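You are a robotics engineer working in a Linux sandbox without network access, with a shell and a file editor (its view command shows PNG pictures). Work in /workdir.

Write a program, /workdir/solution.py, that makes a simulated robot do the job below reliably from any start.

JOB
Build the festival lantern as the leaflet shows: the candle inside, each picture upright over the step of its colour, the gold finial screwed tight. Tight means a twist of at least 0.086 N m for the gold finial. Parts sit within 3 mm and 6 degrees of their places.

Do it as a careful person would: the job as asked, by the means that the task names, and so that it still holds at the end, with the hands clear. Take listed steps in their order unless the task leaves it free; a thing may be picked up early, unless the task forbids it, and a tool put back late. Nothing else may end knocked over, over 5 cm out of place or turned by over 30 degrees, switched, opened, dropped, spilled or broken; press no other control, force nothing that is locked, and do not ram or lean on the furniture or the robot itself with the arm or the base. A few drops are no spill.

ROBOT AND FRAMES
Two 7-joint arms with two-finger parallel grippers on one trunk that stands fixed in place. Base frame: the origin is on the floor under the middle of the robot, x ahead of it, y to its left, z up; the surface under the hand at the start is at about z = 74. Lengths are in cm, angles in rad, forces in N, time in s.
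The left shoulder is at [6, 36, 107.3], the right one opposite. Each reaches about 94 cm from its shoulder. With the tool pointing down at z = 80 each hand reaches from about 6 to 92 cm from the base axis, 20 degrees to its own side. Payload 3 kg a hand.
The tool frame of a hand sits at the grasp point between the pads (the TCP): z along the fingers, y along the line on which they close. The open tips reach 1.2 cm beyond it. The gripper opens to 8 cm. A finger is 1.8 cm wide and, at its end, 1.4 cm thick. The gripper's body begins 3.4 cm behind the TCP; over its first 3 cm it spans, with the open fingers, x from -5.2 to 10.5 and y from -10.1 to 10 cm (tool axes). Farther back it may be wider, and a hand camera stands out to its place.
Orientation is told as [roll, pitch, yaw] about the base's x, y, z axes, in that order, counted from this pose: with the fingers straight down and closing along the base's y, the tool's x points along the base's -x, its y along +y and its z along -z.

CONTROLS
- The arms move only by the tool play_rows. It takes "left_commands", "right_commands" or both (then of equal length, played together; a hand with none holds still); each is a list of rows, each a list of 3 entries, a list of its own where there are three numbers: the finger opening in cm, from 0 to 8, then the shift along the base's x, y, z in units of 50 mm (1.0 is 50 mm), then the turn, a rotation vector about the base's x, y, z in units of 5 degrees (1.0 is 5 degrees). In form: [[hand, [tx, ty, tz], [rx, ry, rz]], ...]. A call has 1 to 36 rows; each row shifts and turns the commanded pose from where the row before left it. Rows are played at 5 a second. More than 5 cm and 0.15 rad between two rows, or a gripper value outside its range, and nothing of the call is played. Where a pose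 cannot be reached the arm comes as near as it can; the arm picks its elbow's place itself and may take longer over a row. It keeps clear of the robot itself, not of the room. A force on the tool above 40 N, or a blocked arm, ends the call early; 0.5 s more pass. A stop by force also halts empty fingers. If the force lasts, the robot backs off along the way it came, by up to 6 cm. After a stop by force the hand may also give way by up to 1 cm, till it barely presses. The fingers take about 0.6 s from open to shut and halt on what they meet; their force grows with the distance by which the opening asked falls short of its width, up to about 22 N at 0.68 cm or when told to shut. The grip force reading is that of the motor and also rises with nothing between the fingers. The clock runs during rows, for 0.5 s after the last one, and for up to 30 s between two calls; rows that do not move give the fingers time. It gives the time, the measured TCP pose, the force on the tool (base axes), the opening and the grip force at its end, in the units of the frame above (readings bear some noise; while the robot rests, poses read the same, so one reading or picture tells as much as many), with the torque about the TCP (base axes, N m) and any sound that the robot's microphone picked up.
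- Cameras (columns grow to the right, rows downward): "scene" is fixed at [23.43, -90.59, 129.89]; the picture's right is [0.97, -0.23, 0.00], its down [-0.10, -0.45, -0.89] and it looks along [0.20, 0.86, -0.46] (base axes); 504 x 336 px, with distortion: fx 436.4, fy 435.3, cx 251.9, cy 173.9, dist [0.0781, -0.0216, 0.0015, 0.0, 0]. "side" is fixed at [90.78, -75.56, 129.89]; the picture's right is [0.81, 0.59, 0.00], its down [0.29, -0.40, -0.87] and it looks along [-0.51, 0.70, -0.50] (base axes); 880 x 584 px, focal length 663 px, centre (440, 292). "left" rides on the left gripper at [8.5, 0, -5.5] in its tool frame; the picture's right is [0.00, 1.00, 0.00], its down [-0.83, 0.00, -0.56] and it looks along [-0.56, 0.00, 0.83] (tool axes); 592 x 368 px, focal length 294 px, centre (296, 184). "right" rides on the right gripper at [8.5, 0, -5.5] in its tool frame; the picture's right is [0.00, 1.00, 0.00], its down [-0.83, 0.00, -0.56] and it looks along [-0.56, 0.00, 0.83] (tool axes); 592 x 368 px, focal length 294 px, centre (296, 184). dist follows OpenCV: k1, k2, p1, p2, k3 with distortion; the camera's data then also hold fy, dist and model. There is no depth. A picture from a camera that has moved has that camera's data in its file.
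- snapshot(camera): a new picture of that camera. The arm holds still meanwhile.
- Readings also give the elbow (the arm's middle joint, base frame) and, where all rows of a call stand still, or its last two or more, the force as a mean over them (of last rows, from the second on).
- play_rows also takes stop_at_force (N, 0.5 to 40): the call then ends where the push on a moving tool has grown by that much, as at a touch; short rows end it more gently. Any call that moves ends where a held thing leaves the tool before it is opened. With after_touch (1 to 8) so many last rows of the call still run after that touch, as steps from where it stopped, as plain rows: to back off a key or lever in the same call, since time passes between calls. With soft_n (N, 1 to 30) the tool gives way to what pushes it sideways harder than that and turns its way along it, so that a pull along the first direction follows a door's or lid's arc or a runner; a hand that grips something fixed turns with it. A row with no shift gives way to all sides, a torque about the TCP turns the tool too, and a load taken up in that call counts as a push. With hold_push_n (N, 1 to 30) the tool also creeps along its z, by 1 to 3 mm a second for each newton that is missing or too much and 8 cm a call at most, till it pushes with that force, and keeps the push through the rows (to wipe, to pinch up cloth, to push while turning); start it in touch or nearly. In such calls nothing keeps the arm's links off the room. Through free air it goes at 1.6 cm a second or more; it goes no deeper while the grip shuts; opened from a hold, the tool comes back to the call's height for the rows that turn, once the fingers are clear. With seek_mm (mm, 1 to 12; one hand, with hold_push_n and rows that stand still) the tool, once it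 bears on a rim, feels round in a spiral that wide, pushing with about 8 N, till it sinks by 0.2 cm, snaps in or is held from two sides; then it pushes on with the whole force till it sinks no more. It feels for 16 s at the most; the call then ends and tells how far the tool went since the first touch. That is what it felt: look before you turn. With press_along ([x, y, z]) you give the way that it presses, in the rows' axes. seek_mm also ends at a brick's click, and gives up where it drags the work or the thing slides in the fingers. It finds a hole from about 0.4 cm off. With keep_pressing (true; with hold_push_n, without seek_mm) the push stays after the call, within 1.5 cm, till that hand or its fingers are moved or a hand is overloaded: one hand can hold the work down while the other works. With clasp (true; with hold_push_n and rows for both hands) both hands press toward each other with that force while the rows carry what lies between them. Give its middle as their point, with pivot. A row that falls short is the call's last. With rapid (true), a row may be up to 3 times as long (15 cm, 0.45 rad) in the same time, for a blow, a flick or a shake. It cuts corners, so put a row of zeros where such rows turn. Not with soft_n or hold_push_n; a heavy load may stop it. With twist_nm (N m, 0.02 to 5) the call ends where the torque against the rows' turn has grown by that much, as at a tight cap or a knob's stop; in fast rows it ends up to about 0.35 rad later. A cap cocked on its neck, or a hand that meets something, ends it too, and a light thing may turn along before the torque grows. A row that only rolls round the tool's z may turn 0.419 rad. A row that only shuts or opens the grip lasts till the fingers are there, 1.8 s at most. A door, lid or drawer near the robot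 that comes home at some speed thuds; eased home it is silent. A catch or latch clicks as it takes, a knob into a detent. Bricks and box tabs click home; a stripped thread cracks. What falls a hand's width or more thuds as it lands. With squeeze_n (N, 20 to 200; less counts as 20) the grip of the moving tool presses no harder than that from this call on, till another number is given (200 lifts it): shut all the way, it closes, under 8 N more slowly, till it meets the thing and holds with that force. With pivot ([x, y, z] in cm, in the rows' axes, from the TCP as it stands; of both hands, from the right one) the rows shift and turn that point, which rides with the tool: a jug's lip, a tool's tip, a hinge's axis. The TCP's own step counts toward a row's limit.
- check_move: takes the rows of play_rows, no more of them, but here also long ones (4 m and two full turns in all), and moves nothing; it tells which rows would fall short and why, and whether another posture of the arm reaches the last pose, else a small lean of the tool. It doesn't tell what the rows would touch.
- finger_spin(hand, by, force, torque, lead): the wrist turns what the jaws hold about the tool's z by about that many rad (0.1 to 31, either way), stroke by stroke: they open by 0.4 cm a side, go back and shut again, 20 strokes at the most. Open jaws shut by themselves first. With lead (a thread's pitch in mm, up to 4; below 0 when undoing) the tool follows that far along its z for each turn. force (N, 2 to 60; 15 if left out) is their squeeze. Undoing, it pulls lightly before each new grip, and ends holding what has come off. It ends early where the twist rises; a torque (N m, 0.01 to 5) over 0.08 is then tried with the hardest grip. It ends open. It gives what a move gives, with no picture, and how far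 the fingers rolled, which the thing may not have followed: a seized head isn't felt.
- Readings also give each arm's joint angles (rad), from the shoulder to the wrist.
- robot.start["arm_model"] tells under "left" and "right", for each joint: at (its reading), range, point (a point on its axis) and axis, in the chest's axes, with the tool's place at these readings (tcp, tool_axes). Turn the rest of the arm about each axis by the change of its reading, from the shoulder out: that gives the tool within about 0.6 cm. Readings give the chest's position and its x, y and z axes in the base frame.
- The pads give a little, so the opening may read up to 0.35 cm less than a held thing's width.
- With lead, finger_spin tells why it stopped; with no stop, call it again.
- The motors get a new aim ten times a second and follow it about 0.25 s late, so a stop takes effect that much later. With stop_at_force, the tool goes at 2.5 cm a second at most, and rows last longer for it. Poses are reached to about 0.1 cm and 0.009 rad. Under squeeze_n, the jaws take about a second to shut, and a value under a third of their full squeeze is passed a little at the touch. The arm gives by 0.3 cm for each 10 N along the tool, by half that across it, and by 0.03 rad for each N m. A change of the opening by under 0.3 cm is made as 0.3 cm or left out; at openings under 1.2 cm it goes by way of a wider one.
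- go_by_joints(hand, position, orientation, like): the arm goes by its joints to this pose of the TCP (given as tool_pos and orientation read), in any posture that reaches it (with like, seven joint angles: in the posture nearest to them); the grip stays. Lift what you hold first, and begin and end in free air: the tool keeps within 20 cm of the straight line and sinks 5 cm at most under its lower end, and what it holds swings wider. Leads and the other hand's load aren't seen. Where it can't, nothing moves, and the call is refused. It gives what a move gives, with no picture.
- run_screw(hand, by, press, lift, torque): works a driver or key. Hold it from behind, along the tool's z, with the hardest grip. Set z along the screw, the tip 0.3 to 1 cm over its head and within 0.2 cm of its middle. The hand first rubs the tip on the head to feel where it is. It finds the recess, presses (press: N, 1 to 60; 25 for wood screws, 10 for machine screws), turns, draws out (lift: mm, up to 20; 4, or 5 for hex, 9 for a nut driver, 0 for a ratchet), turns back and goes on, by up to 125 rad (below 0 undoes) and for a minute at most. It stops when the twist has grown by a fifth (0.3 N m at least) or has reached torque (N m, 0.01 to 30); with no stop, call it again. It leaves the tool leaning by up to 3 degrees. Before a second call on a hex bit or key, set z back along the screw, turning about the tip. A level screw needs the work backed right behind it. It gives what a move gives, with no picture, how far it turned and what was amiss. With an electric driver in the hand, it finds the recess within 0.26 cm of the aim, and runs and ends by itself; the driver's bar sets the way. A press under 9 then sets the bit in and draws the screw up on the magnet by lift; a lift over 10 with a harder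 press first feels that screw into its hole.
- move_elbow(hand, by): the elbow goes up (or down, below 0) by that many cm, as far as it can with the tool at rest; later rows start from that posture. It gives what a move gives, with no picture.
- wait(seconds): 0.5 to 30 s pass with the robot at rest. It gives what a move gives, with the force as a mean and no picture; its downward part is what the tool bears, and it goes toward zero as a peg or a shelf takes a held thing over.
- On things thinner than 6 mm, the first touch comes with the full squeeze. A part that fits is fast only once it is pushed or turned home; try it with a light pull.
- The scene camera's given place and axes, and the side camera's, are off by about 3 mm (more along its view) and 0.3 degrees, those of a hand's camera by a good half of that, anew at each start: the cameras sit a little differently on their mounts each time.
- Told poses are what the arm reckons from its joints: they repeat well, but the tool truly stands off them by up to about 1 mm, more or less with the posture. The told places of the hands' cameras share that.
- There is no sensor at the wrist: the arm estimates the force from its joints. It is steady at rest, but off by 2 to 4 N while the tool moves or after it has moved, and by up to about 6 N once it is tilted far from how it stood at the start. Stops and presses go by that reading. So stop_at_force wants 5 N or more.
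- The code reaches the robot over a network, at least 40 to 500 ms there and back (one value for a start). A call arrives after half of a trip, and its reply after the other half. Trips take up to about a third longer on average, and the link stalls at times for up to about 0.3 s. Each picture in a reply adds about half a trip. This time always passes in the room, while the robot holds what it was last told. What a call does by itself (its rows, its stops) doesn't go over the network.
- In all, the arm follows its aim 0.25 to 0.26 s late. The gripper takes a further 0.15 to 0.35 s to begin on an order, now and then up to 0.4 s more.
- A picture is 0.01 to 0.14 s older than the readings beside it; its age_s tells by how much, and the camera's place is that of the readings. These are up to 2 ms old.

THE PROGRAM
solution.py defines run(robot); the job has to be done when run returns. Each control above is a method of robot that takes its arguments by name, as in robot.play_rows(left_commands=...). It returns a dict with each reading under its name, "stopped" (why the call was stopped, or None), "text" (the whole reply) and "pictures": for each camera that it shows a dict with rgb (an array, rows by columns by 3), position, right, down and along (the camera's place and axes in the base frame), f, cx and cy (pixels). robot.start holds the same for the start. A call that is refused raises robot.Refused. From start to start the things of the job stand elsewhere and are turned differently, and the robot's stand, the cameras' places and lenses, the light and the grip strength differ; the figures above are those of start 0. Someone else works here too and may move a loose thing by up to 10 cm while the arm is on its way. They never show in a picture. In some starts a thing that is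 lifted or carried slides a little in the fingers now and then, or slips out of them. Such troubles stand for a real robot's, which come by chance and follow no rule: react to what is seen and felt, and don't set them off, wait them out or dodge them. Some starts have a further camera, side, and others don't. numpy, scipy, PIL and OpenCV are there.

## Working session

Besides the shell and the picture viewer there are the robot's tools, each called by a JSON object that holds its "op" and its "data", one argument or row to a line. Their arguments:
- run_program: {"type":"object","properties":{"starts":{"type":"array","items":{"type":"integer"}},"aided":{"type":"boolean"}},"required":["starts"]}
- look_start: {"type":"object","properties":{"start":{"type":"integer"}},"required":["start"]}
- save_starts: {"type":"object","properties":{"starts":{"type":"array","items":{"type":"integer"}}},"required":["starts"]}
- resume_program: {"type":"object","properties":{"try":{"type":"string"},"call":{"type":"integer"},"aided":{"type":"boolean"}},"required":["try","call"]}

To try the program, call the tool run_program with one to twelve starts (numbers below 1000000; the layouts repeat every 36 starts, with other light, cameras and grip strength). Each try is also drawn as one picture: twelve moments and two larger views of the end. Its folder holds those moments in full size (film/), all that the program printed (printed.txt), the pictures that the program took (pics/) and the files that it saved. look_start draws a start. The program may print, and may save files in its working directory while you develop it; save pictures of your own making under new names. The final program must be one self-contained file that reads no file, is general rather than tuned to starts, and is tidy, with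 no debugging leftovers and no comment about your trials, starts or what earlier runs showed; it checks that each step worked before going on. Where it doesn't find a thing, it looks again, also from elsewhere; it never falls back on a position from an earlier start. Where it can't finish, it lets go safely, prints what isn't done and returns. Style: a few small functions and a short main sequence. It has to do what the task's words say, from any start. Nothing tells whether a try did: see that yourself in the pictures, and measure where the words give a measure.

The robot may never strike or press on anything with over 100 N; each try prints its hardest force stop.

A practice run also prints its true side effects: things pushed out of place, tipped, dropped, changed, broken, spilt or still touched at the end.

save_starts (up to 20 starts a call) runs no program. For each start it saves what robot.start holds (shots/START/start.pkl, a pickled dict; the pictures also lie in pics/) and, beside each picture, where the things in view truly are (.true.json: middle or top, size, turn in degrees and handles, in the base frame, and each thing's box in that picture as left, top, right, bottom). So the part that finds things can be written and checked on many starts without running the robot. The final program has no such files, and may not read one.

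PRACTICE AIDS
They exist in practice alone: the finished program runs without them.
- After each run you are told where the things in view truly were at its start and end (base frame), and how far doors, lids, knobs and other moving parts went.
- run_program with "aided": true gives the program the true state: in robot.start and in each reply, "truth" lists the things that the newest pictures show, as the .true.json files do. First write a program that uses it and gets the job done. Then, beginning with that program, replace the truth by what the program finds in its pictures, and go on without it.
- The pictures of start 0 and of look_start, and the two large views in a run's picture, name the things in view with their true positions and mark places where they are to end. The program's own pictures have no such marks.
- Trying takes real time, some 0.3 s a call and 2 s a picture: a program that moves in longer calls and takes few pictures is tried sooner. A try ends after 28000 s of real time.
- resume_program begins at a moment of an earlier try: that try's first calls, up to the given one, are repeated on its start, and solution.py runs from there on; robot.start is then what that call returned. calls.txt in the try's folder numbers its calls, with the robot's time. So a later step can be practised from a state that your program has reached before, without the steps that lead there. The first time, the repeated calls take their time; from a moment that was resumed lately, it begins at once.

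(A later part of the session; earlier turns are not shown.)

```bash
cd /workdir; ls; ls dev; cat dev/vis.py; cat dev/base.py
```

```text
dev
pics
runs
shots
solution.py
start0
a.png
b.png
base.py
c.png
cams.py
dims.py
fixR0.pkl
m.py
m_scene0.png
m_scene1.png
m_scene2.png
m_side0.png
m_side1.png
m_side2.png
mont.py
pancrop.py
summ.py
vis.py
z.py
import cv2
import numpy as np
from scipy.spatial import ConvexHull
from scipy.spatial.transform import Rotation as Rot

def pose(shift=(0, 0, 0), turn=(0, 0, 0)):
    T = np.eye(4)
    T[:3, :3] = Rot.from_rotvec(np.array(turn, float)).as_matrix()
    T[:3, 3] = shift
    return T
inv = np.linalg.inv
def put(T, points):
    return np.asarray(points) @ T[:3, :3].T + T[:3, 3]
def twist(T):
    return np.r_[T[:3, 3], Rot.from_matrix(T[:3, :3]).as_rotvec()]
def box(colour, xs, ys, zs):
    return [(colour, np.array([(x, y, z) for x in xs for y in ys for z in zs], float))]
def fourfold(solids):
    return [(c, put(pose(turn=(0, 0, k * np.pi / 2)), v)) for k in range(4) for c, v in solids]
def moved(T, solids):
    return [(c, put(T, v)) for c, v in solids]
def tube(colour, inner, outer, zs):
    return fourfold(box(colour, (inner / 2, outer / 2), (-outer / 2, outer / 2), zs))
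def lathe(colour, *profile, sides=24):
    a = np.arange(sides) * 2 * np.pi / sides
    return [(colour, np.array([(r * np.cos(t), r * np.sin(t), z) for r, z in profile for t in a]))]
def ring(colour, radii, zs, sides=24):
    a = np.arange(sides + 1) * 2 * np.pi / sides
    return [(colour, np.array([(r * np.cos(t), r * np.sin(t), z) for r in radii for z in zs for t in a[k:k + 2]])) for k in range(sides)]

class Shape:
    def __init__(self, solids, step=0.3):
        self.solids = solids
        hulls = [ConvexHull(v) for _, v in solids]
        self.planes = [np.unique(h.equations.round(6), axis=0) for h in hulls]
        rows = []
        for k, hull in enumerate(hulls):
            for i, j in [(i, j) for i, near in enumerate(hull.neighbors) for j in near if i < j]:
                a, b = hull.equations[[i, j], :3]
                if a @ b < 0.9999:
                    p, q = hull.points[np.intersect1d(hull.simplices[i], hull.simplices[j])]
                    n = max(1, round(np.linalg.norm(q - p) / step))
                    rows += [(p + (q - p) * (m + 0.5) / n, (q - p) / np.linalg.norm(q - p), a, b, [k] * 3) for m in range(n)]
        p, t, a, b, owner = np.array(rows).transpose(1, 0, 2)
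        owner = owner[:, 0].astype(int)
        keep = np.ones(len(p), bool)
        for k, planes in enumerate(self.planes):
            kin = np.array([c == solids[k][0] for c, _ in solids])[owner] & (owner != k)
            for probe in (a + b, a - b, b - a):
                keep &= ~(kin & (((p + 0.01 * probe) @ planes[:, :3].T + planes[:, 3]).max(1) < 0))
        self.p, self.t, self.a, self.b, self.owner = p[keep], t[keep], a[keep], b[keep], owner[keep]

    def hides(self, eye, points):
        rays = eye - points
        length = np.linalg.norm(rays, axis=1)
        hidden = np.zeros(len(points), bool)
        for planes in self.planes:
            gap = points @ planes[:, :3].T + planes[:, 3] + 0.005
            rate = rays @ planes[:, :3].T
            reach = -gap / np.where(abs(rate) < 1e-9, 1e-9, rate)
            enter = np.where(rate <= -1e-9, reach, 0).max(1)
            leave = np.where(rate > -1e-9, reach, 1).min(1)
            hidden |= (leave - np.maximum(enter, 0)) * length > 0.01
        return hidden

    def seen(self, eye):
        rays = eye - self.p
        fa, fb = (rays * self.a).sum(1) > 0, (rays * self.b).sum(1) > 0
        crease = (self.a * self.b).sum(1) < 0.85
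        index = np.flatnonzero((fa != fb) | (fa & crease))
        return index[~self.hides(eye, self.p[index])]

class View:
    def __init__(self, picture):
        self.rgb = np.asarray(picture['rgb'])
        self.T = np.eye(4)
        self.T[:3, :3] = Rot.from_matrix(np.column_stack([picture[k] for k in ('right', 'down', 'along')])).as_matrix()
        self.T[:3, 3] = picture['position']
        self.f = picture['f']; self.c = np.array([picture['cx'], picture['cy']]) - 0.5
        self.img = self.rgb.astype(np.float32)
        self.fix = np.eye(4)
    @property
    def cam(self): return self.T @ self.fix
    def project(self, points):
        q = put(inv(self.cam), points)
        return q[..., :2] / np.maximum(q[..., 2:], 0.5) * self.f + self.c
    def sample(self, image, uv):
        uv = uv.astype(np.float32)
        return cv2.remap(image, uv[..., 0], uv[..., 1], cv2.INTER_LINEAR, borderMode=cv2.BORDER_REPLICATE)

def find_edges(view, shape, T, reach, covers=()):
    eye = view.cam[:3, 3]
    index = shape.seen(put(inv(T), eye))
    X = put(T, shape.p[index])
    uv = view.project(X)
    keep = ((uv > 3) & (uv < np.array(view.rgb.shape[1::-1]) - 4)).all(1)
    for other, U in covers:
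        keep &= ~other.hides(put(inv(U), eye), put(inv(U), X))
    index, X, uv = index[keep], X[keep], uv[keep]
    along = view.project(X + 0.01 * shape.t[index] @ T[:3, :3].T) - uv
    along /= np.linalg.norm(along, axis=1, keepdims=True) + 1e-12
    normal = along[:, ::-1] * (1, -1)
    s = np.arange(-reach - 1.5, reach + 1.6, 0.5)
    line = uv[:, None] + s[:, None] * normal[:, None]
    profile = sum(view.sample(view.img, line + k * along[:, None]) for k in (-1.2, 0, 1.2)) / 3
    slope = np.linalg.norm(profile[:, 3:] - profile[:, :-3], axis=2)
    mid = slope[:, 1:-1]
    peak = (mid >= slope[:, :-2]) & (mid > slope[:, 2:]) & (mid > 8) & (mid > 0.25 * mid.max(1, keepdims=True))
    bend = np.minimum(slope[:, :-2] - 2 * mid + slope[:, 2:], -1e-6)
    at = (s[3:] + s[:-3])[1:-1] / 2 + 0.25 * (slope[:, :-2] - slope[:, 2:]) / bend
    at = np.where(peak, at, 1e3) + (uv * normal).sum(1, keepdims=True)
    return index, normal, at, mid

def draw(view, items, scale=3, covers=()):
    im = cv2.resize(view.rgb[:, :, ::-1], None, fx=scale, fy=scale, interpolation=cv2.INTER_CUBIC)
    for shape, T in items:
        index, n, at, mid = find_edges(view, shape, T, 2, covers)
        uv = view.project(put(T, shape.p[index]))
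        r = abs(at - (uv * n).sum(1, keepdims=True)).min(1)
        for (u, v), e in zip((uv + .5) * scale, r):
            cv2.circle(im, (int(u), int(v)), 1, (0, 255, 0) if e < .7 else (255, 0, 255), -1)
    return im
import numpy as np, cv2, pickle, json
from scipy.spatial.transform import Rotation as Rot
DOWN = np.diag([-1.0, 1.0, -1.0])
def rot(roll=0,pitch=0,yaw=0):
    return Rot.from_euler('xyz',[roll,pitch,yaw]).as_matrix() @ DOWN
class Bot:
    def __init__(s, robot):
        s.r=robot; s.last=robot.start; s.grip={'left':8.0,'right':8.0}; s.n=0
    def pose(s,h):
        return np.array(s.last[h+'_tool_pos'],float), rot(*s.last[h+'_orientation'])
    def move(s,h,p,R,step=4.0,astep=0.13,**kw):
        p0,R0=s.pose(h)
        d=np.array(p)-p0; w=Rot.from_matrix(R@R0.T).as_rotvec()
        n=int(max(1,np.ceil(np.linalg.norm(d)/step),np.ceil(np.linalg.norm(w)/astep)))
        rows=[[s.grip[h],list(d/n/5),list(np.degrees(w)/n/5)]]*n
        for i in range(0,n,36):
            s.last=s.r.play_rows(**{h+'_commands':rows[i:i+36]},**kw)
            if s.last['stopped']: print('stopped',s.last['stopped']); break
        p1,R1=s.pose(h)
        print(h,'move err',np.round(p1-p,2),np.round(Rot.from_matrix(R1@R.T).as_rotvec(),3),list(s.last['pictures']) if 'pictures' in s.last else None, s.last['t'])
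        return s.last
    def snap(s,c,name):
        r=s.r.snapshot(camera=c); p=r['pictures'][c]
        pickle.dump(p,open(name+'.pkl','wb'))
        cv2.imwrite(name+'.png',p['rgb'][:,:,::-1])
        return r
CAM=np.array([8.5,0,-5.5])
def look_pose(target,dist,yaw,elev):
    # camera looks at target, from elevation elev (90 = straight down)
    R=Rot.from_euler('z',yaw,degrees=True).as_matrix()@Rot.from_euler('y',elev-55.9,degrees=True).as_matrix()@DOWN
    al=R@np.array([-0.56,0,0.83]); al/=np.linalg.norm(al)
    c=np.array(target)-al*dist
    return c-R@CAM,R
```

```bash
cd /workdir; cat dev/dims.py; cat dev/summ.py; cat solution.py; cat dev/z.py dev/m.py
```

```text
import sys,pickle; sys.path.insert(0,'dev')
from vis import *
from scipy.optimize import least_squares
np.set_printoptions(precision=3,suppress=True,linewidth=160)
def load(*n): return [View(pickle.load(open(f'runs/{x}.pkl','rb'))) for x in n]
def fitdims(build,D,free,T0,views,posefree,fixfree,fix0=None,iters=(4,3,2,1.5,1.5),pervw=0):
    D=dict(D); fix=np.eye(4) if fix0 is None else fix0; T=T0
    for reach in iters:
        sh=Shape(build(D)); 
        # derivative of edge points wrt dims through vertex motion
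        V=[v for _,v in sh.solids]
        dP=[]
        for k in free:
            D2=dict(D); D2[k]+=1e-3; V2=[v for _,v in build(D2)]
            d=np.zeros_like(sh.p)
            for i,(p,t,o) in enumerate(zip(sh.p,sh.t,sh.owner)):
                v=V[o]; rel=v-p; s=rel@t; on=np.linalg.norm(rel-s[:,None]*t,axis=1)<1e-4
                ia=np.flatnonzero(on&(s<0)); ib=np.flatnonzero(on&(s>0))
                ia=ia[np.argmax(s[ia])]; ib=ib[np.argmin(s[ib])]; w=-s[ia]/(s[ib]-s[ia])
                dv=(V2[o]-v)/1e-3; d[i]=dv[ia]*(1-w)+dv[ib]*w
            dP.append(d)
        dP=np.array(dP).reshape(len(free),len(sh.p),3)
        for v in views: v.fix=fix
        M=[]
        for v in views:
            idx,n,at,mid=find_edges(v,sh,T,reach)
            r=at-(v.project(put(T,sh.p[idx]))*n).sum(1,keepdims=True)
            j=abs(r).argmin(1); ok=abs(r[np.arange(len(j)),j])<reach
            M.append((idx[ok],n[ok],at[np.arange(len(j)),j][ok]))
        nf=len(free)
        def res(x):
            P=sh.p+np.einsum('k,kij->ij',x[:nf],dP); a=x[nf:nf+6]*posefree; b=x[nf+6:nf+12]*fixfree
            T2=T@pose(a[:3],a[3:]); out=[]
            for v,(idx,n,at) in zip(views,M):
                v.fix=fix@pose(b[:3],b[3:]); out.append((v.project(put(T2,P[idx]))*n).sum(1)-at)
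            return np.concatenate(out+[x*0.5])
        r=least_squares(res,np.zeros(nf+12),loss='cauchy',f_scale=max(.3,reach/4)); x=r.x
        for k,d in zip(free,x): D[k]+=d
        a=x[nf:nf+6]*posefree; b=x[nf+6:nf+12]*fixfree; T=T@pose(a[:3],a[3:]); fix=fix@pose(b[:3],b[3:])
    for v in views: v.fix=fix
    print({k:round(D[k],3) for k in free}); print('pose',twist(T),'fix',twist(fix),'med',np.median(abs(r.fun)))
    return D,T,fix
def plinth(D):
    s=box('brown',(-D['w'],D['w']),(-D['w'],D['w']),(0,D['base']))
    s+=fourfold(moved(pose((D['c'],D['c'],0)),tube('brown',D['si'],D['so'],(D['base'],D['top']))))
    for k,c in enumerate(['yellow','blue','orange','purple']):
        s+=moved(pose(turn=(0,0,k*np.pi/2)),box(c,(-3.7,3.7),(-D['sill1'],-D['sill0']),(D['base'],D['sillz']))+box(c,(-D['stw'],D['stw']),(-D['step1'],-D['sill1']),(D['base'],D['stepz'])))
    return s+ring('gold',(D['ri'],D['ro']),(D['base'],D['rz']))
PD=dict(w=7.5,base=1.2,c=5,si=2.13,so=2.8,top=2.4,sill0=4.4,sill1=5.6,sillz=2.2,stw=3,step1=7.2,stepz=1.7,ri=2.05,ro=2.3,rz=1.7)
if __name__=='__main__':
    vs=load(*[f'004_start0/pl{i}' for i in range(6)],'003_start0/plinth0','003_start0/plinth1')
    T0=pose((48.5,-6.2,75.2),(0,0,-np.pi/2))
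    D,T,fix=fitdims(plinth,PD,[],T0,vs,np.array([1,1,0,0,0,1]),np.ones(6),iters=(5,4,3))
    D,T,fix=fitdims(plinth,D,[k for k in PD if k not in('w','top')],T,vs,np.array([1,1,1,0,0,1]),np.ones(6),fix,iters=(4,4,3,3,2,1.5,1.5))
    pickle.dump(fix,open('dev/fixR0.pkl','wb'))
    sh=Shape(plinth(D))
    cv2.imwrite('dev/a.png',np.vstack([np.hstack([draw(vs[i],[(sh,T)],2)[:,150:1100] for i in r]) for r in [(0,1),(2,5)]]))
    for v in vs:
        fitdims(plinth,D,[],T,[v],np.ones(6),np.zeros(6),fix,iters=(2,1.5))
import pickle, json, glob, numpy as np
def truth(i):
    s=pickle.load(open(f'shots/{i}/start.pkl','rb'))
    th={}
    for c in s['pictures']:
        for t in json.load(open(f'shots/{i}/pics/000_{c}.true.json'))['things']:
            th[(t['name'],tuple(t.get('centre',t.get('top',[]))))]=t
    return s,list(th.values())
if __name__=='__main__':
  for i in range(36):
    s,th=truth(i)
    print('==',i,len(s['pictures']), s['left_tool_pos'], s['right_tool_pos'], s['chest position'], s['chest axes'][0])
    o=[]
    for t in th:
        if 'size' not in t: o.append(str(t)); continue
        n=t['name']
        if n=='lantern post' and any(x.startswith('post') for x in o): continue
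        if 'panel' in n and 'yellow' not in n: continue
        n=n.replace('lantern ','').replace('picture panel','').replace('green craft ','').replace('battery ','').replace('gold ','')
        o.append(f"{n} {t['centre']} {t['yaw']:.0f}"+(f" T{t['tilt']}" if t['tilt'] else ''))
    print('   ','; '.join(o))
import numpy as np, cv2, pickle, json
from scipy.spatial.transform import Rotation as Rot
DOWN = np.diag([-1.0, 1.0, -1.0])
def rot(roll=0,pitch=0,yaw=0):
    return Rot.from_euler('xyz',[roll,pitch,yaw]).as_matrix() @ DOWN
class Bot:
    def __init__(s, robot):
        s.r=robot; s.last=robot.start; s.grip={'left':8.0,'right':8.0}; s.n=0
    def pose(s,h):
        return np.array(s.last[h+'_tool_pos'],float), rot(*s.last[h+'_orientation'])
    def move(s,h,p,R,step=4.0,astep=0.13,**kw):
        p0,R0=s.pose(h)
        d=np.array(p)-p0; w=Rot.from_matrix(R@R0.T).as_rotvec()
        n=int(max(1,np.ceil(np.linalg.norm(d)/step),np.ceil(np.linalg.norm(w)/astep)))
        rows=[[s.grip[h],list(d/n/5),list(np.degrees(w)/n/5)]]*n
        for i in range(0,n,36):
            s.last=s.r.play_rows(**{h+'_commands':rows[i:i+36]},**kw)
            if s.last['stopped']: print('stopped',s.last['stopped']); break
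        p1,R1=s.pose(h)
        return s.last
    def snap(s,c,name):
        r=s.r.snapshot(camera=c); p=r['pictures'][c]
        pickle.dump(p,open(name+'.pkl','wb'))
        cv2.imwrite(name+'.png',p['rgb'][:,:,::-1])
        return r
CAM=np.array([8.5,0,-5.5])
def look_pose(target,dist,yaw,elev):
    # camera looks at target, from elevation elev (90 = straight down)
    R=Rot.from_euler('z',yaw,degrees=True).as_matrix()@Rot.from_euler('y',elev-55.9,degrees=True).as_matrix()@DOWN
    al=R@np.array([-0.56,0,0.83]); al/=np.linalg.norm(al)
    c=np.array(target)-al*dist
    return c-R@CAM,R
def run(robot):
    b=Bot(robot)
    T={t['name']:t for t in robot.start['truth']}
    def grip(h,g,**kw):
        b.grip[h]=g; b.last=robot.play_rows(**{h+'_commands':[[g,[0,0,0],[0,0,0]]]*2},**kw); 
    def edge(h,name,blue):
        im=b.snap(h,name)['pictures'][h]['rgb'].astype(int)[:,286:306].mean(1)
        m=(im[:,2]>im[:,0]*1.4)&(im[:,2]>im[:,1]*1.1) if blue else im[:,0]>1.5*im[:,1]
        return np.flatnonzero(m)[:1]
    def lift(h,name,z,op):
        t=T[name]; yaw=np.radians((t['yaw']+45)%90-45)
        c=np.array([*t['centre'][:2],z]); R=rot(0,0,yaw); n=name.split()[0]
        b.move(h,[c[0],c[1],100],R); grip(h,op); b.move(h,c+[0,0,6],R)
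        for k,step in enumerate([.4,.4,4,1.5,4]):
            b.move(h,c,R,step=.5,stop_at_force=8); grip(h,0); g=b.last[h+'_grip_force']
            e0=edge(h,f'{n}{k}a',n!='top')
            b.move(h,c+[0,0,12],R,step=step); e1=edge(h,f'{n}{k}b',n!='top')
            print(n,step,g,e0,e1,b.last[h+'_finger_gap'],b.last[h+'_tool_pos'])
            if b.last[h+'_finger_gap']>1: b.move(h,c+[0,0,2.5],R,step=1.5); b.move(h,c,R,step=.4,stop_at_force=8)
            grip(h,op); b.move(h,c+[0,0,3],R)
        b.move(h,[c[0],c[1],104],R)
    lift('left','top frame',81.5,5)
    b.move('left',[42,36,108],DOWN)
    lift('right','large roof',78.5,6)
import sys,cv2,numpy as np
# z.py out  file:x0,y0,w,h:scale[:gain] ...
out=sys.argv[1]; ims=[]
for a in sys.argv[2:]:
    p=a.split(':'); im=cv2.imread(p[0]); x,y,w,h=map(int,p[1].split(',')); k=int(p[2]); g=float(p[3]) if len(p)>3 else 1
    c=cv2.resize(im[y:y+h,x:x+w],None,fx=k,fy=k,interpolation=cv2.INTER_CUBIC); c=np.clip(c*g,0,255).astype(np.uint8)
    for u in range((x+9)//10*10,x+w,10): cv2.line(c,(int((u-x+.5)*k),0),(int((u-x+.5)*k),6),(255,255,255)); cv2.putText(c,str(u),(int((u-x)*k)-8,18),0,.35,(255,255,255))
    for v in range((y+9)//10*10,y+h,10): cv2.line(c,(0,int((v-y+.5)*k)),(6,int((v-y+.5)*k)),(255,255,255)); cv2.putText(c,str(v),(8,int((v-y+.5)*k)+4),0,.35,(255,255,255))
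    ims.append(c)
H=max(i.shape[0] for i in ims);W=max(i.shape[1] for i in ims)
ims=[np.pad(i,((0,H-i.shape[0]),(0,W-i.shape[1]),(0,0))) for i in ims]
cols=2 if len(ims)>1 else 1
while len(ims)%cols: ims.append(np.zeros_like(ims[0]))
cv2.imwrite(out,np.vstack([np.hstack(ims[r:r+cols]) for r in range(0,len(ims),cols)]))
import sys,cv2,numpy as np
# m.py out cols scale files...
out,cols,sc=sys.argv[1],int(sys.argv[2]),float(sys.argv[3])
ims=[]
for f in sys.argv[4:]:
    im=cv2.imread(f); im=cv2.resize(im,None,fx=sc,fy=sc,interpolation=cv2.INTER_CUBIC if sc>1 else cv2.INTER_AREA)
    cv2.putText(im,f.split('/')[-1][:-4],(5,18),0,0.55,(0,255,255),1,cv2.LINE_AA); ims.append(im)
H=max(i.shape[0] for i in ims);W=max(i.shape[1] for i in ims)
ims=[np.pad(i,((0,H-i.shape[0]),(0,W-i.shape[1]),(0,0))) for i in ims]
while len(ims)%cols: ims.append(np.zeros_like(ims[0]))
cv2.imwrite(out,np.vstack([np.hstack(ims[r:r+cols]) for r in range(0,len(ims),cols)]))
```

View /workdir/start0/pics/000_side.png

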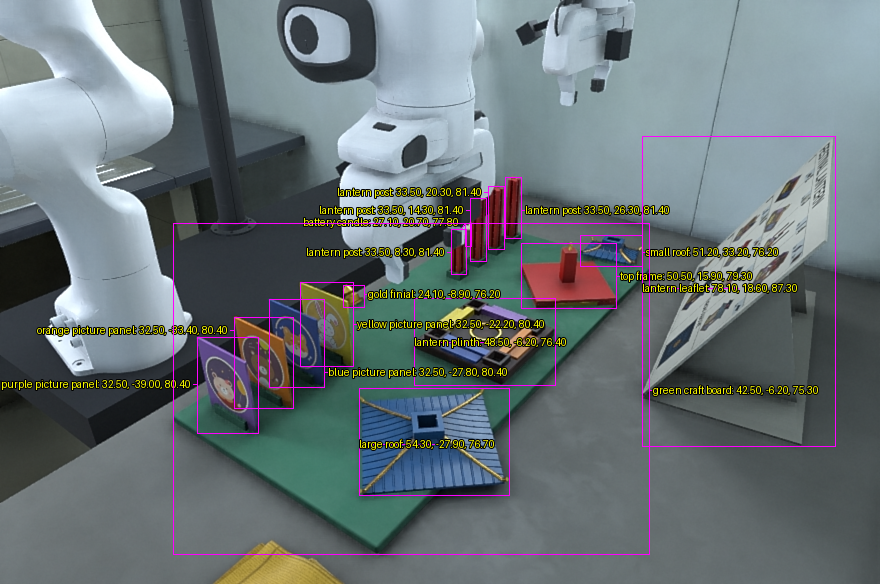

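```bash
cd /workdir; ls runs runs/004_start0 runs/009_start4 runs/008_start3; python dev/m.py dev/a.png 3 1 runs/004_start0/{pl0,pl2,lr0,pa0,fi0,po0,fr0,sr0,ca0}.png; python dev/summ.py | grep -v '^==' | cut -c1-420
```

```text
runs:
003_start0
004_start0
005_start6
006_start0
007_start0
008_start3
009_start3
009_start4
009_start7
009_start9

runs/004_start0:
ca0.pkl
ca0.png
calls.txt
fi0.pkl
fi0.png
film
film.png
fr0.pkl
fr0.png
fr1.pkl
fr1.png
lr0.pkl
lr0.png
lr1.pkl
lr1.png
pa0.pkl
pa0.png
pics
pl0.pkl
pl0.png
pl1.pkl
pl1.png
pl2.pkl
pl2.png
pl3.pkl
pl3.png
pl4.pkl
pl4.png
pl5.pkl
pl5.png
po0.pkl
po0.png
po1.pkl
po1.png
printed.txt
solution.py
sr0.pkl
sr0.png

runs/008_start3:
battery_hand.pkl
battery_hand.png
battery_pre.pkl
battery_pre.png
battery_side.pkl
battery_side.png
battery_side2.pkl
battery_side2.png
battery_under.pkl
battery_under.png
calls.txt
film
film.png
gold_hand.pkl
gold_hand.png
gold_pre.pkl
gold_pre.png
gold_side.pkl
gold_side.png
gold_side2.pkl
gold_side2.png
gold_under.pkl
gold_under.png
large_hand.pkl
large_hand.png
large_pre.pkl
large_pre.png
large_side.pkl
large_side.png
large_side2.pkl
large_side2.png
large_under.pkl
large_under.png
pics
printed.txt
small_hand.pkl
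small_hand.png
small_pre.pkl
small_pre.png
small_side.pkl
small_side.png
small_side2.pkl
small_side2.png
small_under.pkl
small_under.png
solution.py
top_hand.pkl
top_hand.png
top_pre.pkl
top_pre.png
top_side.pkl
top_side.png
top_side2.pkl
top_side2.png
top_under.pkl
top_under.png

runs/009_start4:
calls.txt
film
film.png
large0a.pkl
large0a.png
large0b.pkl
large0b.png
large1a.pkl
large1a.png
large1b.pkl
large1b.png
large2a.pkl
large2a.png
large2b.pkl
large2b.png
large3a.pkl
large3a.png
large3b.pkl
large3b.png
large4a.pkl
large4a.png
large4b.pkl
large4b.png
pics
printed.txt
solution.py
top0a.pkl
top0a.png
top0b.pkl
top0b.png
top1a.pkl
top1a.png
top1b.pkl
top1b.png
top2a.pkl
top2a.png
top2b.pkl
top2b.png
top3a.pkl
top3a.png
top3b.pkl
top3b.png
top4a.pkl
top4a.png
top4b.pkl
top4b.png
    plinth [48.5, -6.2, 76.4] -90; candle [27.1, 20.7, 77.8] -80; post [33.5, 26.3, 81.4] -90; yellow  [32.5, -22.2, 80.4] 0; top frame [50.5, 15.9, 79.3] 41; large roof [54.3, -27.9, 76.7] 132; small roof [51.2, 33.2, 76.2] -78 T9; finial [24.1, -8.9, 76.2] 64 T31; board [42.5, -6.2, 75.3] -90; leaflet [78.1, 18.6, 87.3] -82
    plinth [40.0, -6.2, 76.4] -174; candle [23.2, -23.9, 77.1] -63 T22; post [32.9, 30.0, 81.4] -89; yellow  [32.5, -18.5, 80.4] 1; top frame [47.6, 15.0, 79.3] -174; large roof [51.3, -30.0, 76.7] 4; small roof [54.3, 35.7, 76.4] 176 T12; finial [25.4, 6.4, 76.8] 140; leaflet [81.7, 16.1, 87.3] -75; {'name': 'yellow t-shirt', 'centre': [61.6, -51.1, 75.2], 'corners': [[49.1, -44.0, 74.2], [49.5, -60.3, 75.1], [71.6,
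    plinth [64.8, -4.6, 76.4] 107; candle [46.9, 0.1, 77.8] -51; post [52.6, 31.9, 81.4] -89; yellow  [52.3, -16.6, 80.4] 1; top frame [66.8, 15.5, 79.3] -179; large roof [72.8, -30.7, 76.7] -108; small roof [73.1, 37.6, 76.5] 33 T10; finial [43.9, -28.7, 76.2] 138 T28; board [62.1, -0.4, 75.3] -89; leaflet [97.5, 22.4, 87.3] -78
    plinth [47.8, -6.0, 76.4] -90; candle [26.3, -5.5, 77.8] -118; post [32.8, 26.5, 81.4] -90; yellow  [31.9, -22.0, 80.4] 0; top frame [50.3, 11.8, 79.3] -90; large roof [48.3, -26.9, 76.7] 29; small roof [48.8, 25.9, 76.6] 81; finial [28.7, 3.6, 76.8] -117; leaflet [80.1, 17.1, 87.3] -86; board [41.8, -6.0, 75.3] -90
    plinth [54.1, -6.0, 76.4] -90; candle [28.9, -2.7, 77.1] 39 T24; post [38.9, 26.4, 81.4] -90; yellow  [38.2, -22.1, 80.4] 0; top frame [57.4, 14.4, 79.3] -84; large roof [56.0, -29.9, 76.7] 145; small roof [57.9, 29.1, 76.6] -14; finial [31.6, -15.2, 76.8] 144; board [48.1, -6.0, 75.3] -90; leaflet [84.2, 17.3, 87.3] -110
    plinth [62.5, -4.7, 76.4] 93; candle [42.9, -23.6, 77.1] -12 T23; post [54.2, 30.8, 81.4] -91; yellow  [52.3, -17.7, 80.4] -1; top frame [69.0, 13.4, 79.3] -1; large roof [74.0, -26.0, 76.7] 13; small roof [71.1, 36.5, 76.4] 158 T9; finial [46.9, 3.0, 76.8] 61; board [62.6, -1.8, 75.3] -91; leaflet [98.8, 23.0, 87.3] -74
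    plinth [48.6, 2.0, 76.4] 105; candle [32.5, 1.3, 77.8] 178; post [33.5, 36.3, 81.4] -90; yellow  [32.5, -12.2, 80.4] 0; top frame [51.0, 21.6, 79.3] -90; large roof [49.9, -23.3, 76.7] -71; small roof [46.1, 41.4, 76.5] 48 T10; finial [22.1, 0.5, 75.0] -114 T111; leaflet [75.2, 27.5, 87.3] -85; board [42.5, 3.8, 75.3] -90
    plinth [51.9, 3.6, 76.4] -89; candle [30.3, 15.0, 77.8] 27; post [36.3, 35.8, 81.4] -89; yellow  [36.2, -12.7, 80.4] 1; top frame [54.1, 21.4, 79.3] -89; large roof [58.7, -20.0, 76.7] -76; small roof [48.5, 39.9, 76.6] -74; finial [30.9, 2.1, 76.8] -39; leaflet [80.3, 30.3, 87.3] -99; board [45.9, 3.5, 75.3] -89
    plinth [69.7, -4.2, 76.4] 70; candle [44.8, -1.4, 77.8] 93; post [53.7, 29.7, 81.4] -92; yellow  [51.2, -18.8, 80.4] -2; top frame [70.7, 14.5, 79.3] -92; large roof [71.8, -29.3, 76.7] 71; small roof [62.5, 30.4, 76.6] -118; finial [47.4, 5.4, 76.8] 84; board [61.7, -3.1, 75.3] -92; leaflet [93.4, 24.9, 87.3] -88
    plinth [57.1, 0.4, 76.4] -89; candle [37.8, 1.9, 77.8] -175; post [41.7, 32.7, 81.4] -89; yellow  [41.2, -15.8, 80.4] 1; top frame [57.4, 19.9, 79.3] -178; large roof [58.3, -24.9, 76.7] 93; small roof [50.9, 36.5, 76.6] 167; finial [37.2, -8.4, 76.8] 39; board [51.1, 0.3, 75.3] -89
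    plinth [53.8, 2.3, 76.4] -90; candle [33.2, -7.9, 77.8] -79; post [38.8, 34.8, 81.4] -90; yellow  [37.7, -13.7, 80.4] 0; top frame [56.3, 20.1, 79.3] -90; large roof [58.7, -20.3, 76.7] -114; small roof [52.2, 40.5, 76.4] 113 T10; finial [28.5, 14.7, 75.6] -179; board [47.8, 2.3, 75.3] -90; leaflet [84.6, 27.6, 87.3] -94
    plinth [54.3, 2.6, 76.4] 87; candle [31.5, -1.9, 77.8] 98; post [38.7, 42.1, 81.4] -91; yellow  [37.3, -6.3, 80.4] -1; top frame [53.3, 24.0, 79.3] -80; large roof [58.6, -18.9, 76.7] 2; small roof [58.9, 44.5, 76.6] -101; finial [28.9, 21.8, 76.2] 143 T27; board [47.4, 9.6, 75.3] -91
    plinth [49.6, -4.2, 76.4] -18; candle [28.0, 18.7, 77.1] 52 T21; post [38.5, 26.3, 81.4] -90; yellow  [37.5, -22.2, 80.4] 0; top frame [47.6, 18.4, 79.3] 90; large roof [56.4, -35.6, 76.7] -44; small roof [52.7, 32.7, 76.3] -87 T11; finial [30.7, -12.4, 76.8] 42; leaflet [84.7, 20.4, 87.3] -78; board [47.5, -6.2, 75.3] -90
    plinth [50.9, 1.2, 76.4] -114; candle [30.9, 25.3, 77.8] -26; post [38.5, 36.3, 81.4] -90; yellow  [37.5, -12.2, 80.4] 0; top frame [56.0, 21.6, 79.3] -90; large roof [59.2, -20.5, 76.7] -16; small roof [55.9, 38.2, 76.6] 14; finial [28.8, -20.7, 75.6] -108; board [47.5, 3.8, 75.3] -90; leaflet [83.3, 25.4, 87.3] -100
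    plinth [53.7, -15.6, 76.4] -178; candle [28.4, 7.8, 76.7] -11; post [38.5, 26.3, 81.4] -90; yellow  [37.5, -22.2, 80.4] 0; top frame [56.0, 11.6, 79.3] -90; large roof [57.0, -35.9, 76.7] -41; small roof [53.5, 26.3, 76.6] 149; finial [34.9, -7.1, 76.8] -147; leaflet [78.2, 12.8, 87.3] -89; board [47.5, -6.2, 75.3] -90
    plinth [43.9, -9.3, 76.4] 15; candle [28.2, 2.7, 77.8] -90; post [33.5, 26.3, 81.4] -90; yellow  [32.5, -22.2, 80.4] 0; top frame [51.0, 11.6, 79.3] -90; large roof [47.8, -31.8, 76.7] 75; small roof [54.8, 25.3, 76.6] -90; finial [28.1, -12.6, 76.8] -135; leaflet [73.7, 8.1, 87.3] -86; board [42.5, -6.2, 75.3] -90
    plinth [56.6, 0.2, 76.4] 2; candle [43.2, -1.7, 77.8] 39; post [44.1, 30.7, 81.4] -90; yellow  [43.1, -17.8, 80.4] 0; top frame [61.6, 16.0, 79.3] -90; large roof [64.2, -30.6, 76.7] -74; small roof [52.9, 36.2, 76.4] -132 T9; finial [34.7, -13.0, 76.2] 118 T29; leaflet [87.2, 21.2, 87.3] -105; board [53.1, -1.8, 75.3] -90
    plinth [48.5, -1.2, 76.4] -90; candle [26.8, 15.0, 77.8] -103; post [33.5, 31.3, 81.4] -90; yellow  [32.5, -17.2, 80.4] 0; top frame [48.1, 16.1, 79.3] -76; large roof [52.2, -31.6, 76.7] 147; small roof [50.4, 34.9, 76.6] -85; finial [23.8, -5.3, 76.2] -112 T25; leaflet [79.8, 15.8, 87.3] -105; {'name': 'yellow t-shirt', 'centre': [61.6, -51.2, 75.2], 'corners': [[49.1, -44.1, 74.2], [49.5, -60.3, 75.1], [71.5, 
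    plinth [57.0, 0.0, 76.4] -90; candle [39.4, 0.1, 77.8] 75; post [41.8, 32.4, 81.4] -90; yellow  [41.1, -16.1, 80.4] 0; top frame [53.3, 18.7, 79.3] -157; large roof [62.4, -22.6, 76.7] 79; small roof [61.1, 36.5, 76.6] 51; finial [38.7, -11.2, 76.8] -75; leaflet [87.5, 27.1, 87.3] -96; {'name': 'yellow t-shirt', 'centre': [71.6, -51.2, 75.2], 'corners': [[59.1, -44.1, 74.2], [59.5, -60.3, 75.1], [81.5, -58.5, 75.
    plinth [48.9, -2.7, 76.4] 177; candle [32.7, -20.2, 77.1] -173 T23; post [44.0, 29.9, 81.4] -91; yellow  [42.1, -18.6, 80.4] -1; top frame [55.4, 15.9, 79.3] -77; large roof [60.1, -32.3, 76.7] 12; small roof [52.8, 35.8, 76.4] -68 T9; finial [36.0, 19.8, 76.8] 17; board [52.4, -2.8, 75.3] -91; leaflet [90.2, 18.7, 87.3] -96
    plinth [50.2, -2.5, 76.4] 107; candle [26.2, 15.5, 77.8] -164; post [32.9, 31.6, 81.4] -90; yellow  [32.1, -16.9, 80.4] 0; top frame [45.3, 17.0, 79.3] 18; large roof [49.6, -27.1, 76.7] 98; small roof [48.6, 34.9, 76.6] 166; finial [26.9, -9.0, 76.8] -122; leaflet [75.8, 25.1, 87.3] -92; board [42.1, -0.8, 75.3] -90
    plinth [68.5, -1.2, 76.4] -90; candle [43.6, -9.7, 76.7] -74; post [53.5, 31.3, 81.4] -90; yellow  [52.5, -17.2, 80.4] 0; top frame [71.0, 16.6, 79.3] -90; large roof [73.6, -21.1, 76.7] 89; small roof [73.4, 37.8, 76.3] -154 T9; finial [44.0, 18.8, 76.2] -84 T28; board [62.5, -1.2, 75.3] -90; {'name': 'yellow t-shirt', 'centre': [81.6, -51.2, 75.2], 'corners': [[69.1, -44.1, 74.2], [69.5, -60.3, 75.1], [91.5, -5
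    plinth [54.5, 2.1, 76.4] 96; candle [33.5, -6.0, 77.8] 93; post [37.6, 36.5, 81.4] -91; yellow  [36.1, -12.0, 80.4] -1; top frame [51.9, 22.2, 79.3] 179; large roof [56.4, -24.0, 76.7] -122; small roof [57.7, 36.6, 76.6] 30; finial [29.5, 7.1, 76.8] -126; board [46.3, 3.9, 75.3] -91; leaflet [82.5, 26.9, 87.3] -81
    plinth [58.1, -5.1, 76.4] -90; candle [43.1, -1.9, 77.8] 88; post [43.2, 27.5, 81.4] -90; yellow  [42.1, -21.0, 80.4] 0; top frame [60.7, 12.7, 79.3] -90; large roof [64.2, -31.0, 76.7] 80; small roof [57.9, 27.5, 76.6] -99; finial [38.9, -11.7, 76.8] -124; leaflet [83.0, 21.9, 87.3] -88; board [52.1, -5.1, 75.3] -90
    plinth [61.9, -3.4, 76.4] -10; candle [33.1, 24.5, 77.1] -80 T22; post [43.5, 31.3, 81.4] -90; yellow  [42.5, -17.2, 80.4] 0; top frame [61.0, 16.6, 79.3] -90; large roof [64.9, -29.2, 76.7] -78; small roof [61.1, 34.0, 76.6] 141; finial [49.3, 9.9, 76.8] -61; leaflet [82.9, 30.7, 87.3] -87; board [52.5, -1.2, 75.3] -90
    plinth [68.2, -2.9, 76.4] -91; candle [47.3, -11.9, 77.8] 30; post [53.5, 29.7, 81.4] -91; yellow  [52.0, -18.8, 80.4] -1; top frame [64.6, 18.6, 79.3] -99; large roof [71.6, -31.6, 76.7] -4; small roof [68.2, 35.7, 76.3] 20 T9; finial [49.7, -3.0, 76.8] 82; board [62.2, -2.9, 75.3] -91
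    plinth [49.6, -5.5, 76.4] 95; candle [29.3, 13.0, 77.8] 43; post [36.3, 26.8, 81.4] -88; yellow  [37.0, -21.7, 80.4] 2; top frame [54.3, 12.8, 79.3] -88; large roof [59.7, -31.6, 76.7] -148; small roof [45.6, 27.7, 76.6] 142; finial [32.3, -14.4, 76.8] -66; leaflet [84.8, 10.0, 87.3] -83; board [46.5, -5.3, 75.3] -88
    plinth [56.1, -5.4, 76.4] 174; candle [30.9, -13.3, 77.8] 87; post [38.5, 31.3, 81.4] -90; yellow  [37.5, -17.2, 80.4] 0; top frame [51.3, 14.6, 79.3] 17; large roof [56.6, -25.9, 76.7] -109; small roof [59.9, 36.9, 76.4] -169 T11; finial [29.1, 8.8, 76.2] -61 T31; {'name': 'yellow t-shirt', 'centre': [66.6, -51.2, 75.2], 'corners': [[54.1, -44.1, 74.2], [54.5, -60.3, 75.1], [76.5, -58.5, 75.8], [76.1, -44.0, 77.
    plinth [47.9, -8.6, 76.4] -100; candle [28.7, -7.3, 77.8] -179; post [32.0, 24.6, 81.4] -89; yellow  [32.0, -23.9, 80.4] 1; top frame [49.8, 10.3, 79.3] -89; large roof [51.0, -36.2, 76.7] -156; small roof [44.0, 25.1, 76.6] 124; finial [25.9, 8.5, 76.8] -126; leaflet [81.0, 11.3, 87.3] -85; board [41.7, -7.7, 75.3] -89
    plinth [47.2, -4.2, 76.4] -89; candle [25.5, 21.3, 77.8] 109; post [31.5, 28.0, 81.4] -89; yellow  [31.5, -20.5, 80.4] 1; top frame [49.3, 13.7, 79.3] -89; large roof [48.2, -29.5, 76.7] 97; small roof [42.3, 29.6, 76.6] 13; finial [27.9, 0.9, 76.8] -48; leaflet [81.7, 13.6, 87.3] -81; {'name': 'yellow t-shirt', 'centre': [61.6, -56.1, 75.2], 'corners': [[49.1, -49.0, 74.2], [49.5, -65.3, 75.1], [71.6, -63.5, 75.
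    plinth [68.3, -4.9, 76.4] -112; candle [43.6, -21.7, 76.7] 6; post [53.5, 31.3, 81.4] -90; yellow  [52.5, -17.2, 80.4] 0; top frame [71.0, 16.6, 79.3] -90; large roof [72.9, -28.3, 76.7] -155; small roof [63.5, 30.6, 76.6] -29; finial [51.2, 1.7, 76.8] 107; board [62.5, -1.2, 75.3] -90; leaflet [94.0, 25.4, 87.3] -81
    plinth [48.5, -0.1, 76.4] -90; candle [26.5, 30.9, 77.8] -55; post [33.8, 32.5, 81.4] -90; yellow  [32.4, -16.0, 80.4] 0; top frame [47.3, 16.9, 79.3] -7; large roof [48.3, -28.8, 76.7] 13; small roof [48.2, 32.1, 76.6] -172; finial [24.0, -27.3, 76.3] 14 T32; {'name': 'yellow t-shirt', 'centre': [61.6, -51.1, 75.2], 'corners': [[49.1, -44.0, 74.2], [49.5, -60.3, 75.1], [71.6, -58.5, 75.8], [71.1, -44.0, 77.0]], 
    plinth [47.6, -0.5, 76.4] -91; candle [31.4, 23.8, 77.8] 90; post [38.8, 35.0, 81.4] -92; yellow  [36.5, -13.5, 80.4] -2; top frame [55.9, 19.8, 79.3] -92; large roof [52.4, -24.1, 76.7] 13; small roof [47.4, 40.4, 76.4] -31 T10; finial [31.7, 4.2, 76.8] 49; leaflet [78.7, 36.0, 87.3] -97; board [47.0, 2.2, 75.3] -92
    plinth [48.6, -7.3, 76.4] -91; candle [29.3, -6.8, 77.8] 78; post [34.1, 25.4, 81.4] -91; yellow  [32.4, -23.1, 80.4] -1; top frame [49.5, 9.4, 79.3] -97; large roof [52.3, -37.2, 76.7] 24; small roof [42.3, 30.8, 76.4] 9 T11; finial [23.7, -30.0, 76.2] -50 T27; leaflet [72.4, 13.3, 87.3] -92; board [42.6, -7.2, 75.3] -91
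    plinth [53.7, -4.4, 76.4] -91; post [39.1, 28.3, 81.4] -91; yellow  [37.5, -20.2, 80.4] -1; top frame [56.4, 13.4, 79.3] -91; large roof [52.2, -35.8, 76.7] -98; small roof [50.8, 30.8, 76.6] 57; finial [48.4, -20.5, 76.8] -162; leaflet [82.0, 11.0, 87.3] -76; {'name': 'yellow t-shirt', 'centre': [66.6, -56.2, 75.2], 'corners': [[54.1, -49.1, 74.2], [54.5, -65.3, 75.1], [76.5, -63.5, 75.8], [76.1, -49.0, 77.0]], 
    plinth [49.4, -3.2, 76.4] 80; candle [43.1, 9.5, 77.8] -171; post [38.5, 31.3, 81.4] -90; yellow  [37.5, -17.2, 80.4] 0; top frame [56.0, 16.6, 79.3] -90; large roof [55.8, -28.3, 76.7] -163; small roof [51.1, 30.6, 76.6] -107; finial [31.3, 14.3, 76.8] -82; leaflet [80.9, 20.9, 87.3] -75; {'name': 'yellow t-shirt', 'centre': [66.6, -51.1, 75.2], 'corners': [[54.1, -44.0, 74.2], [54.5, -60.3, 75.1], [76.6, -58.5,
```

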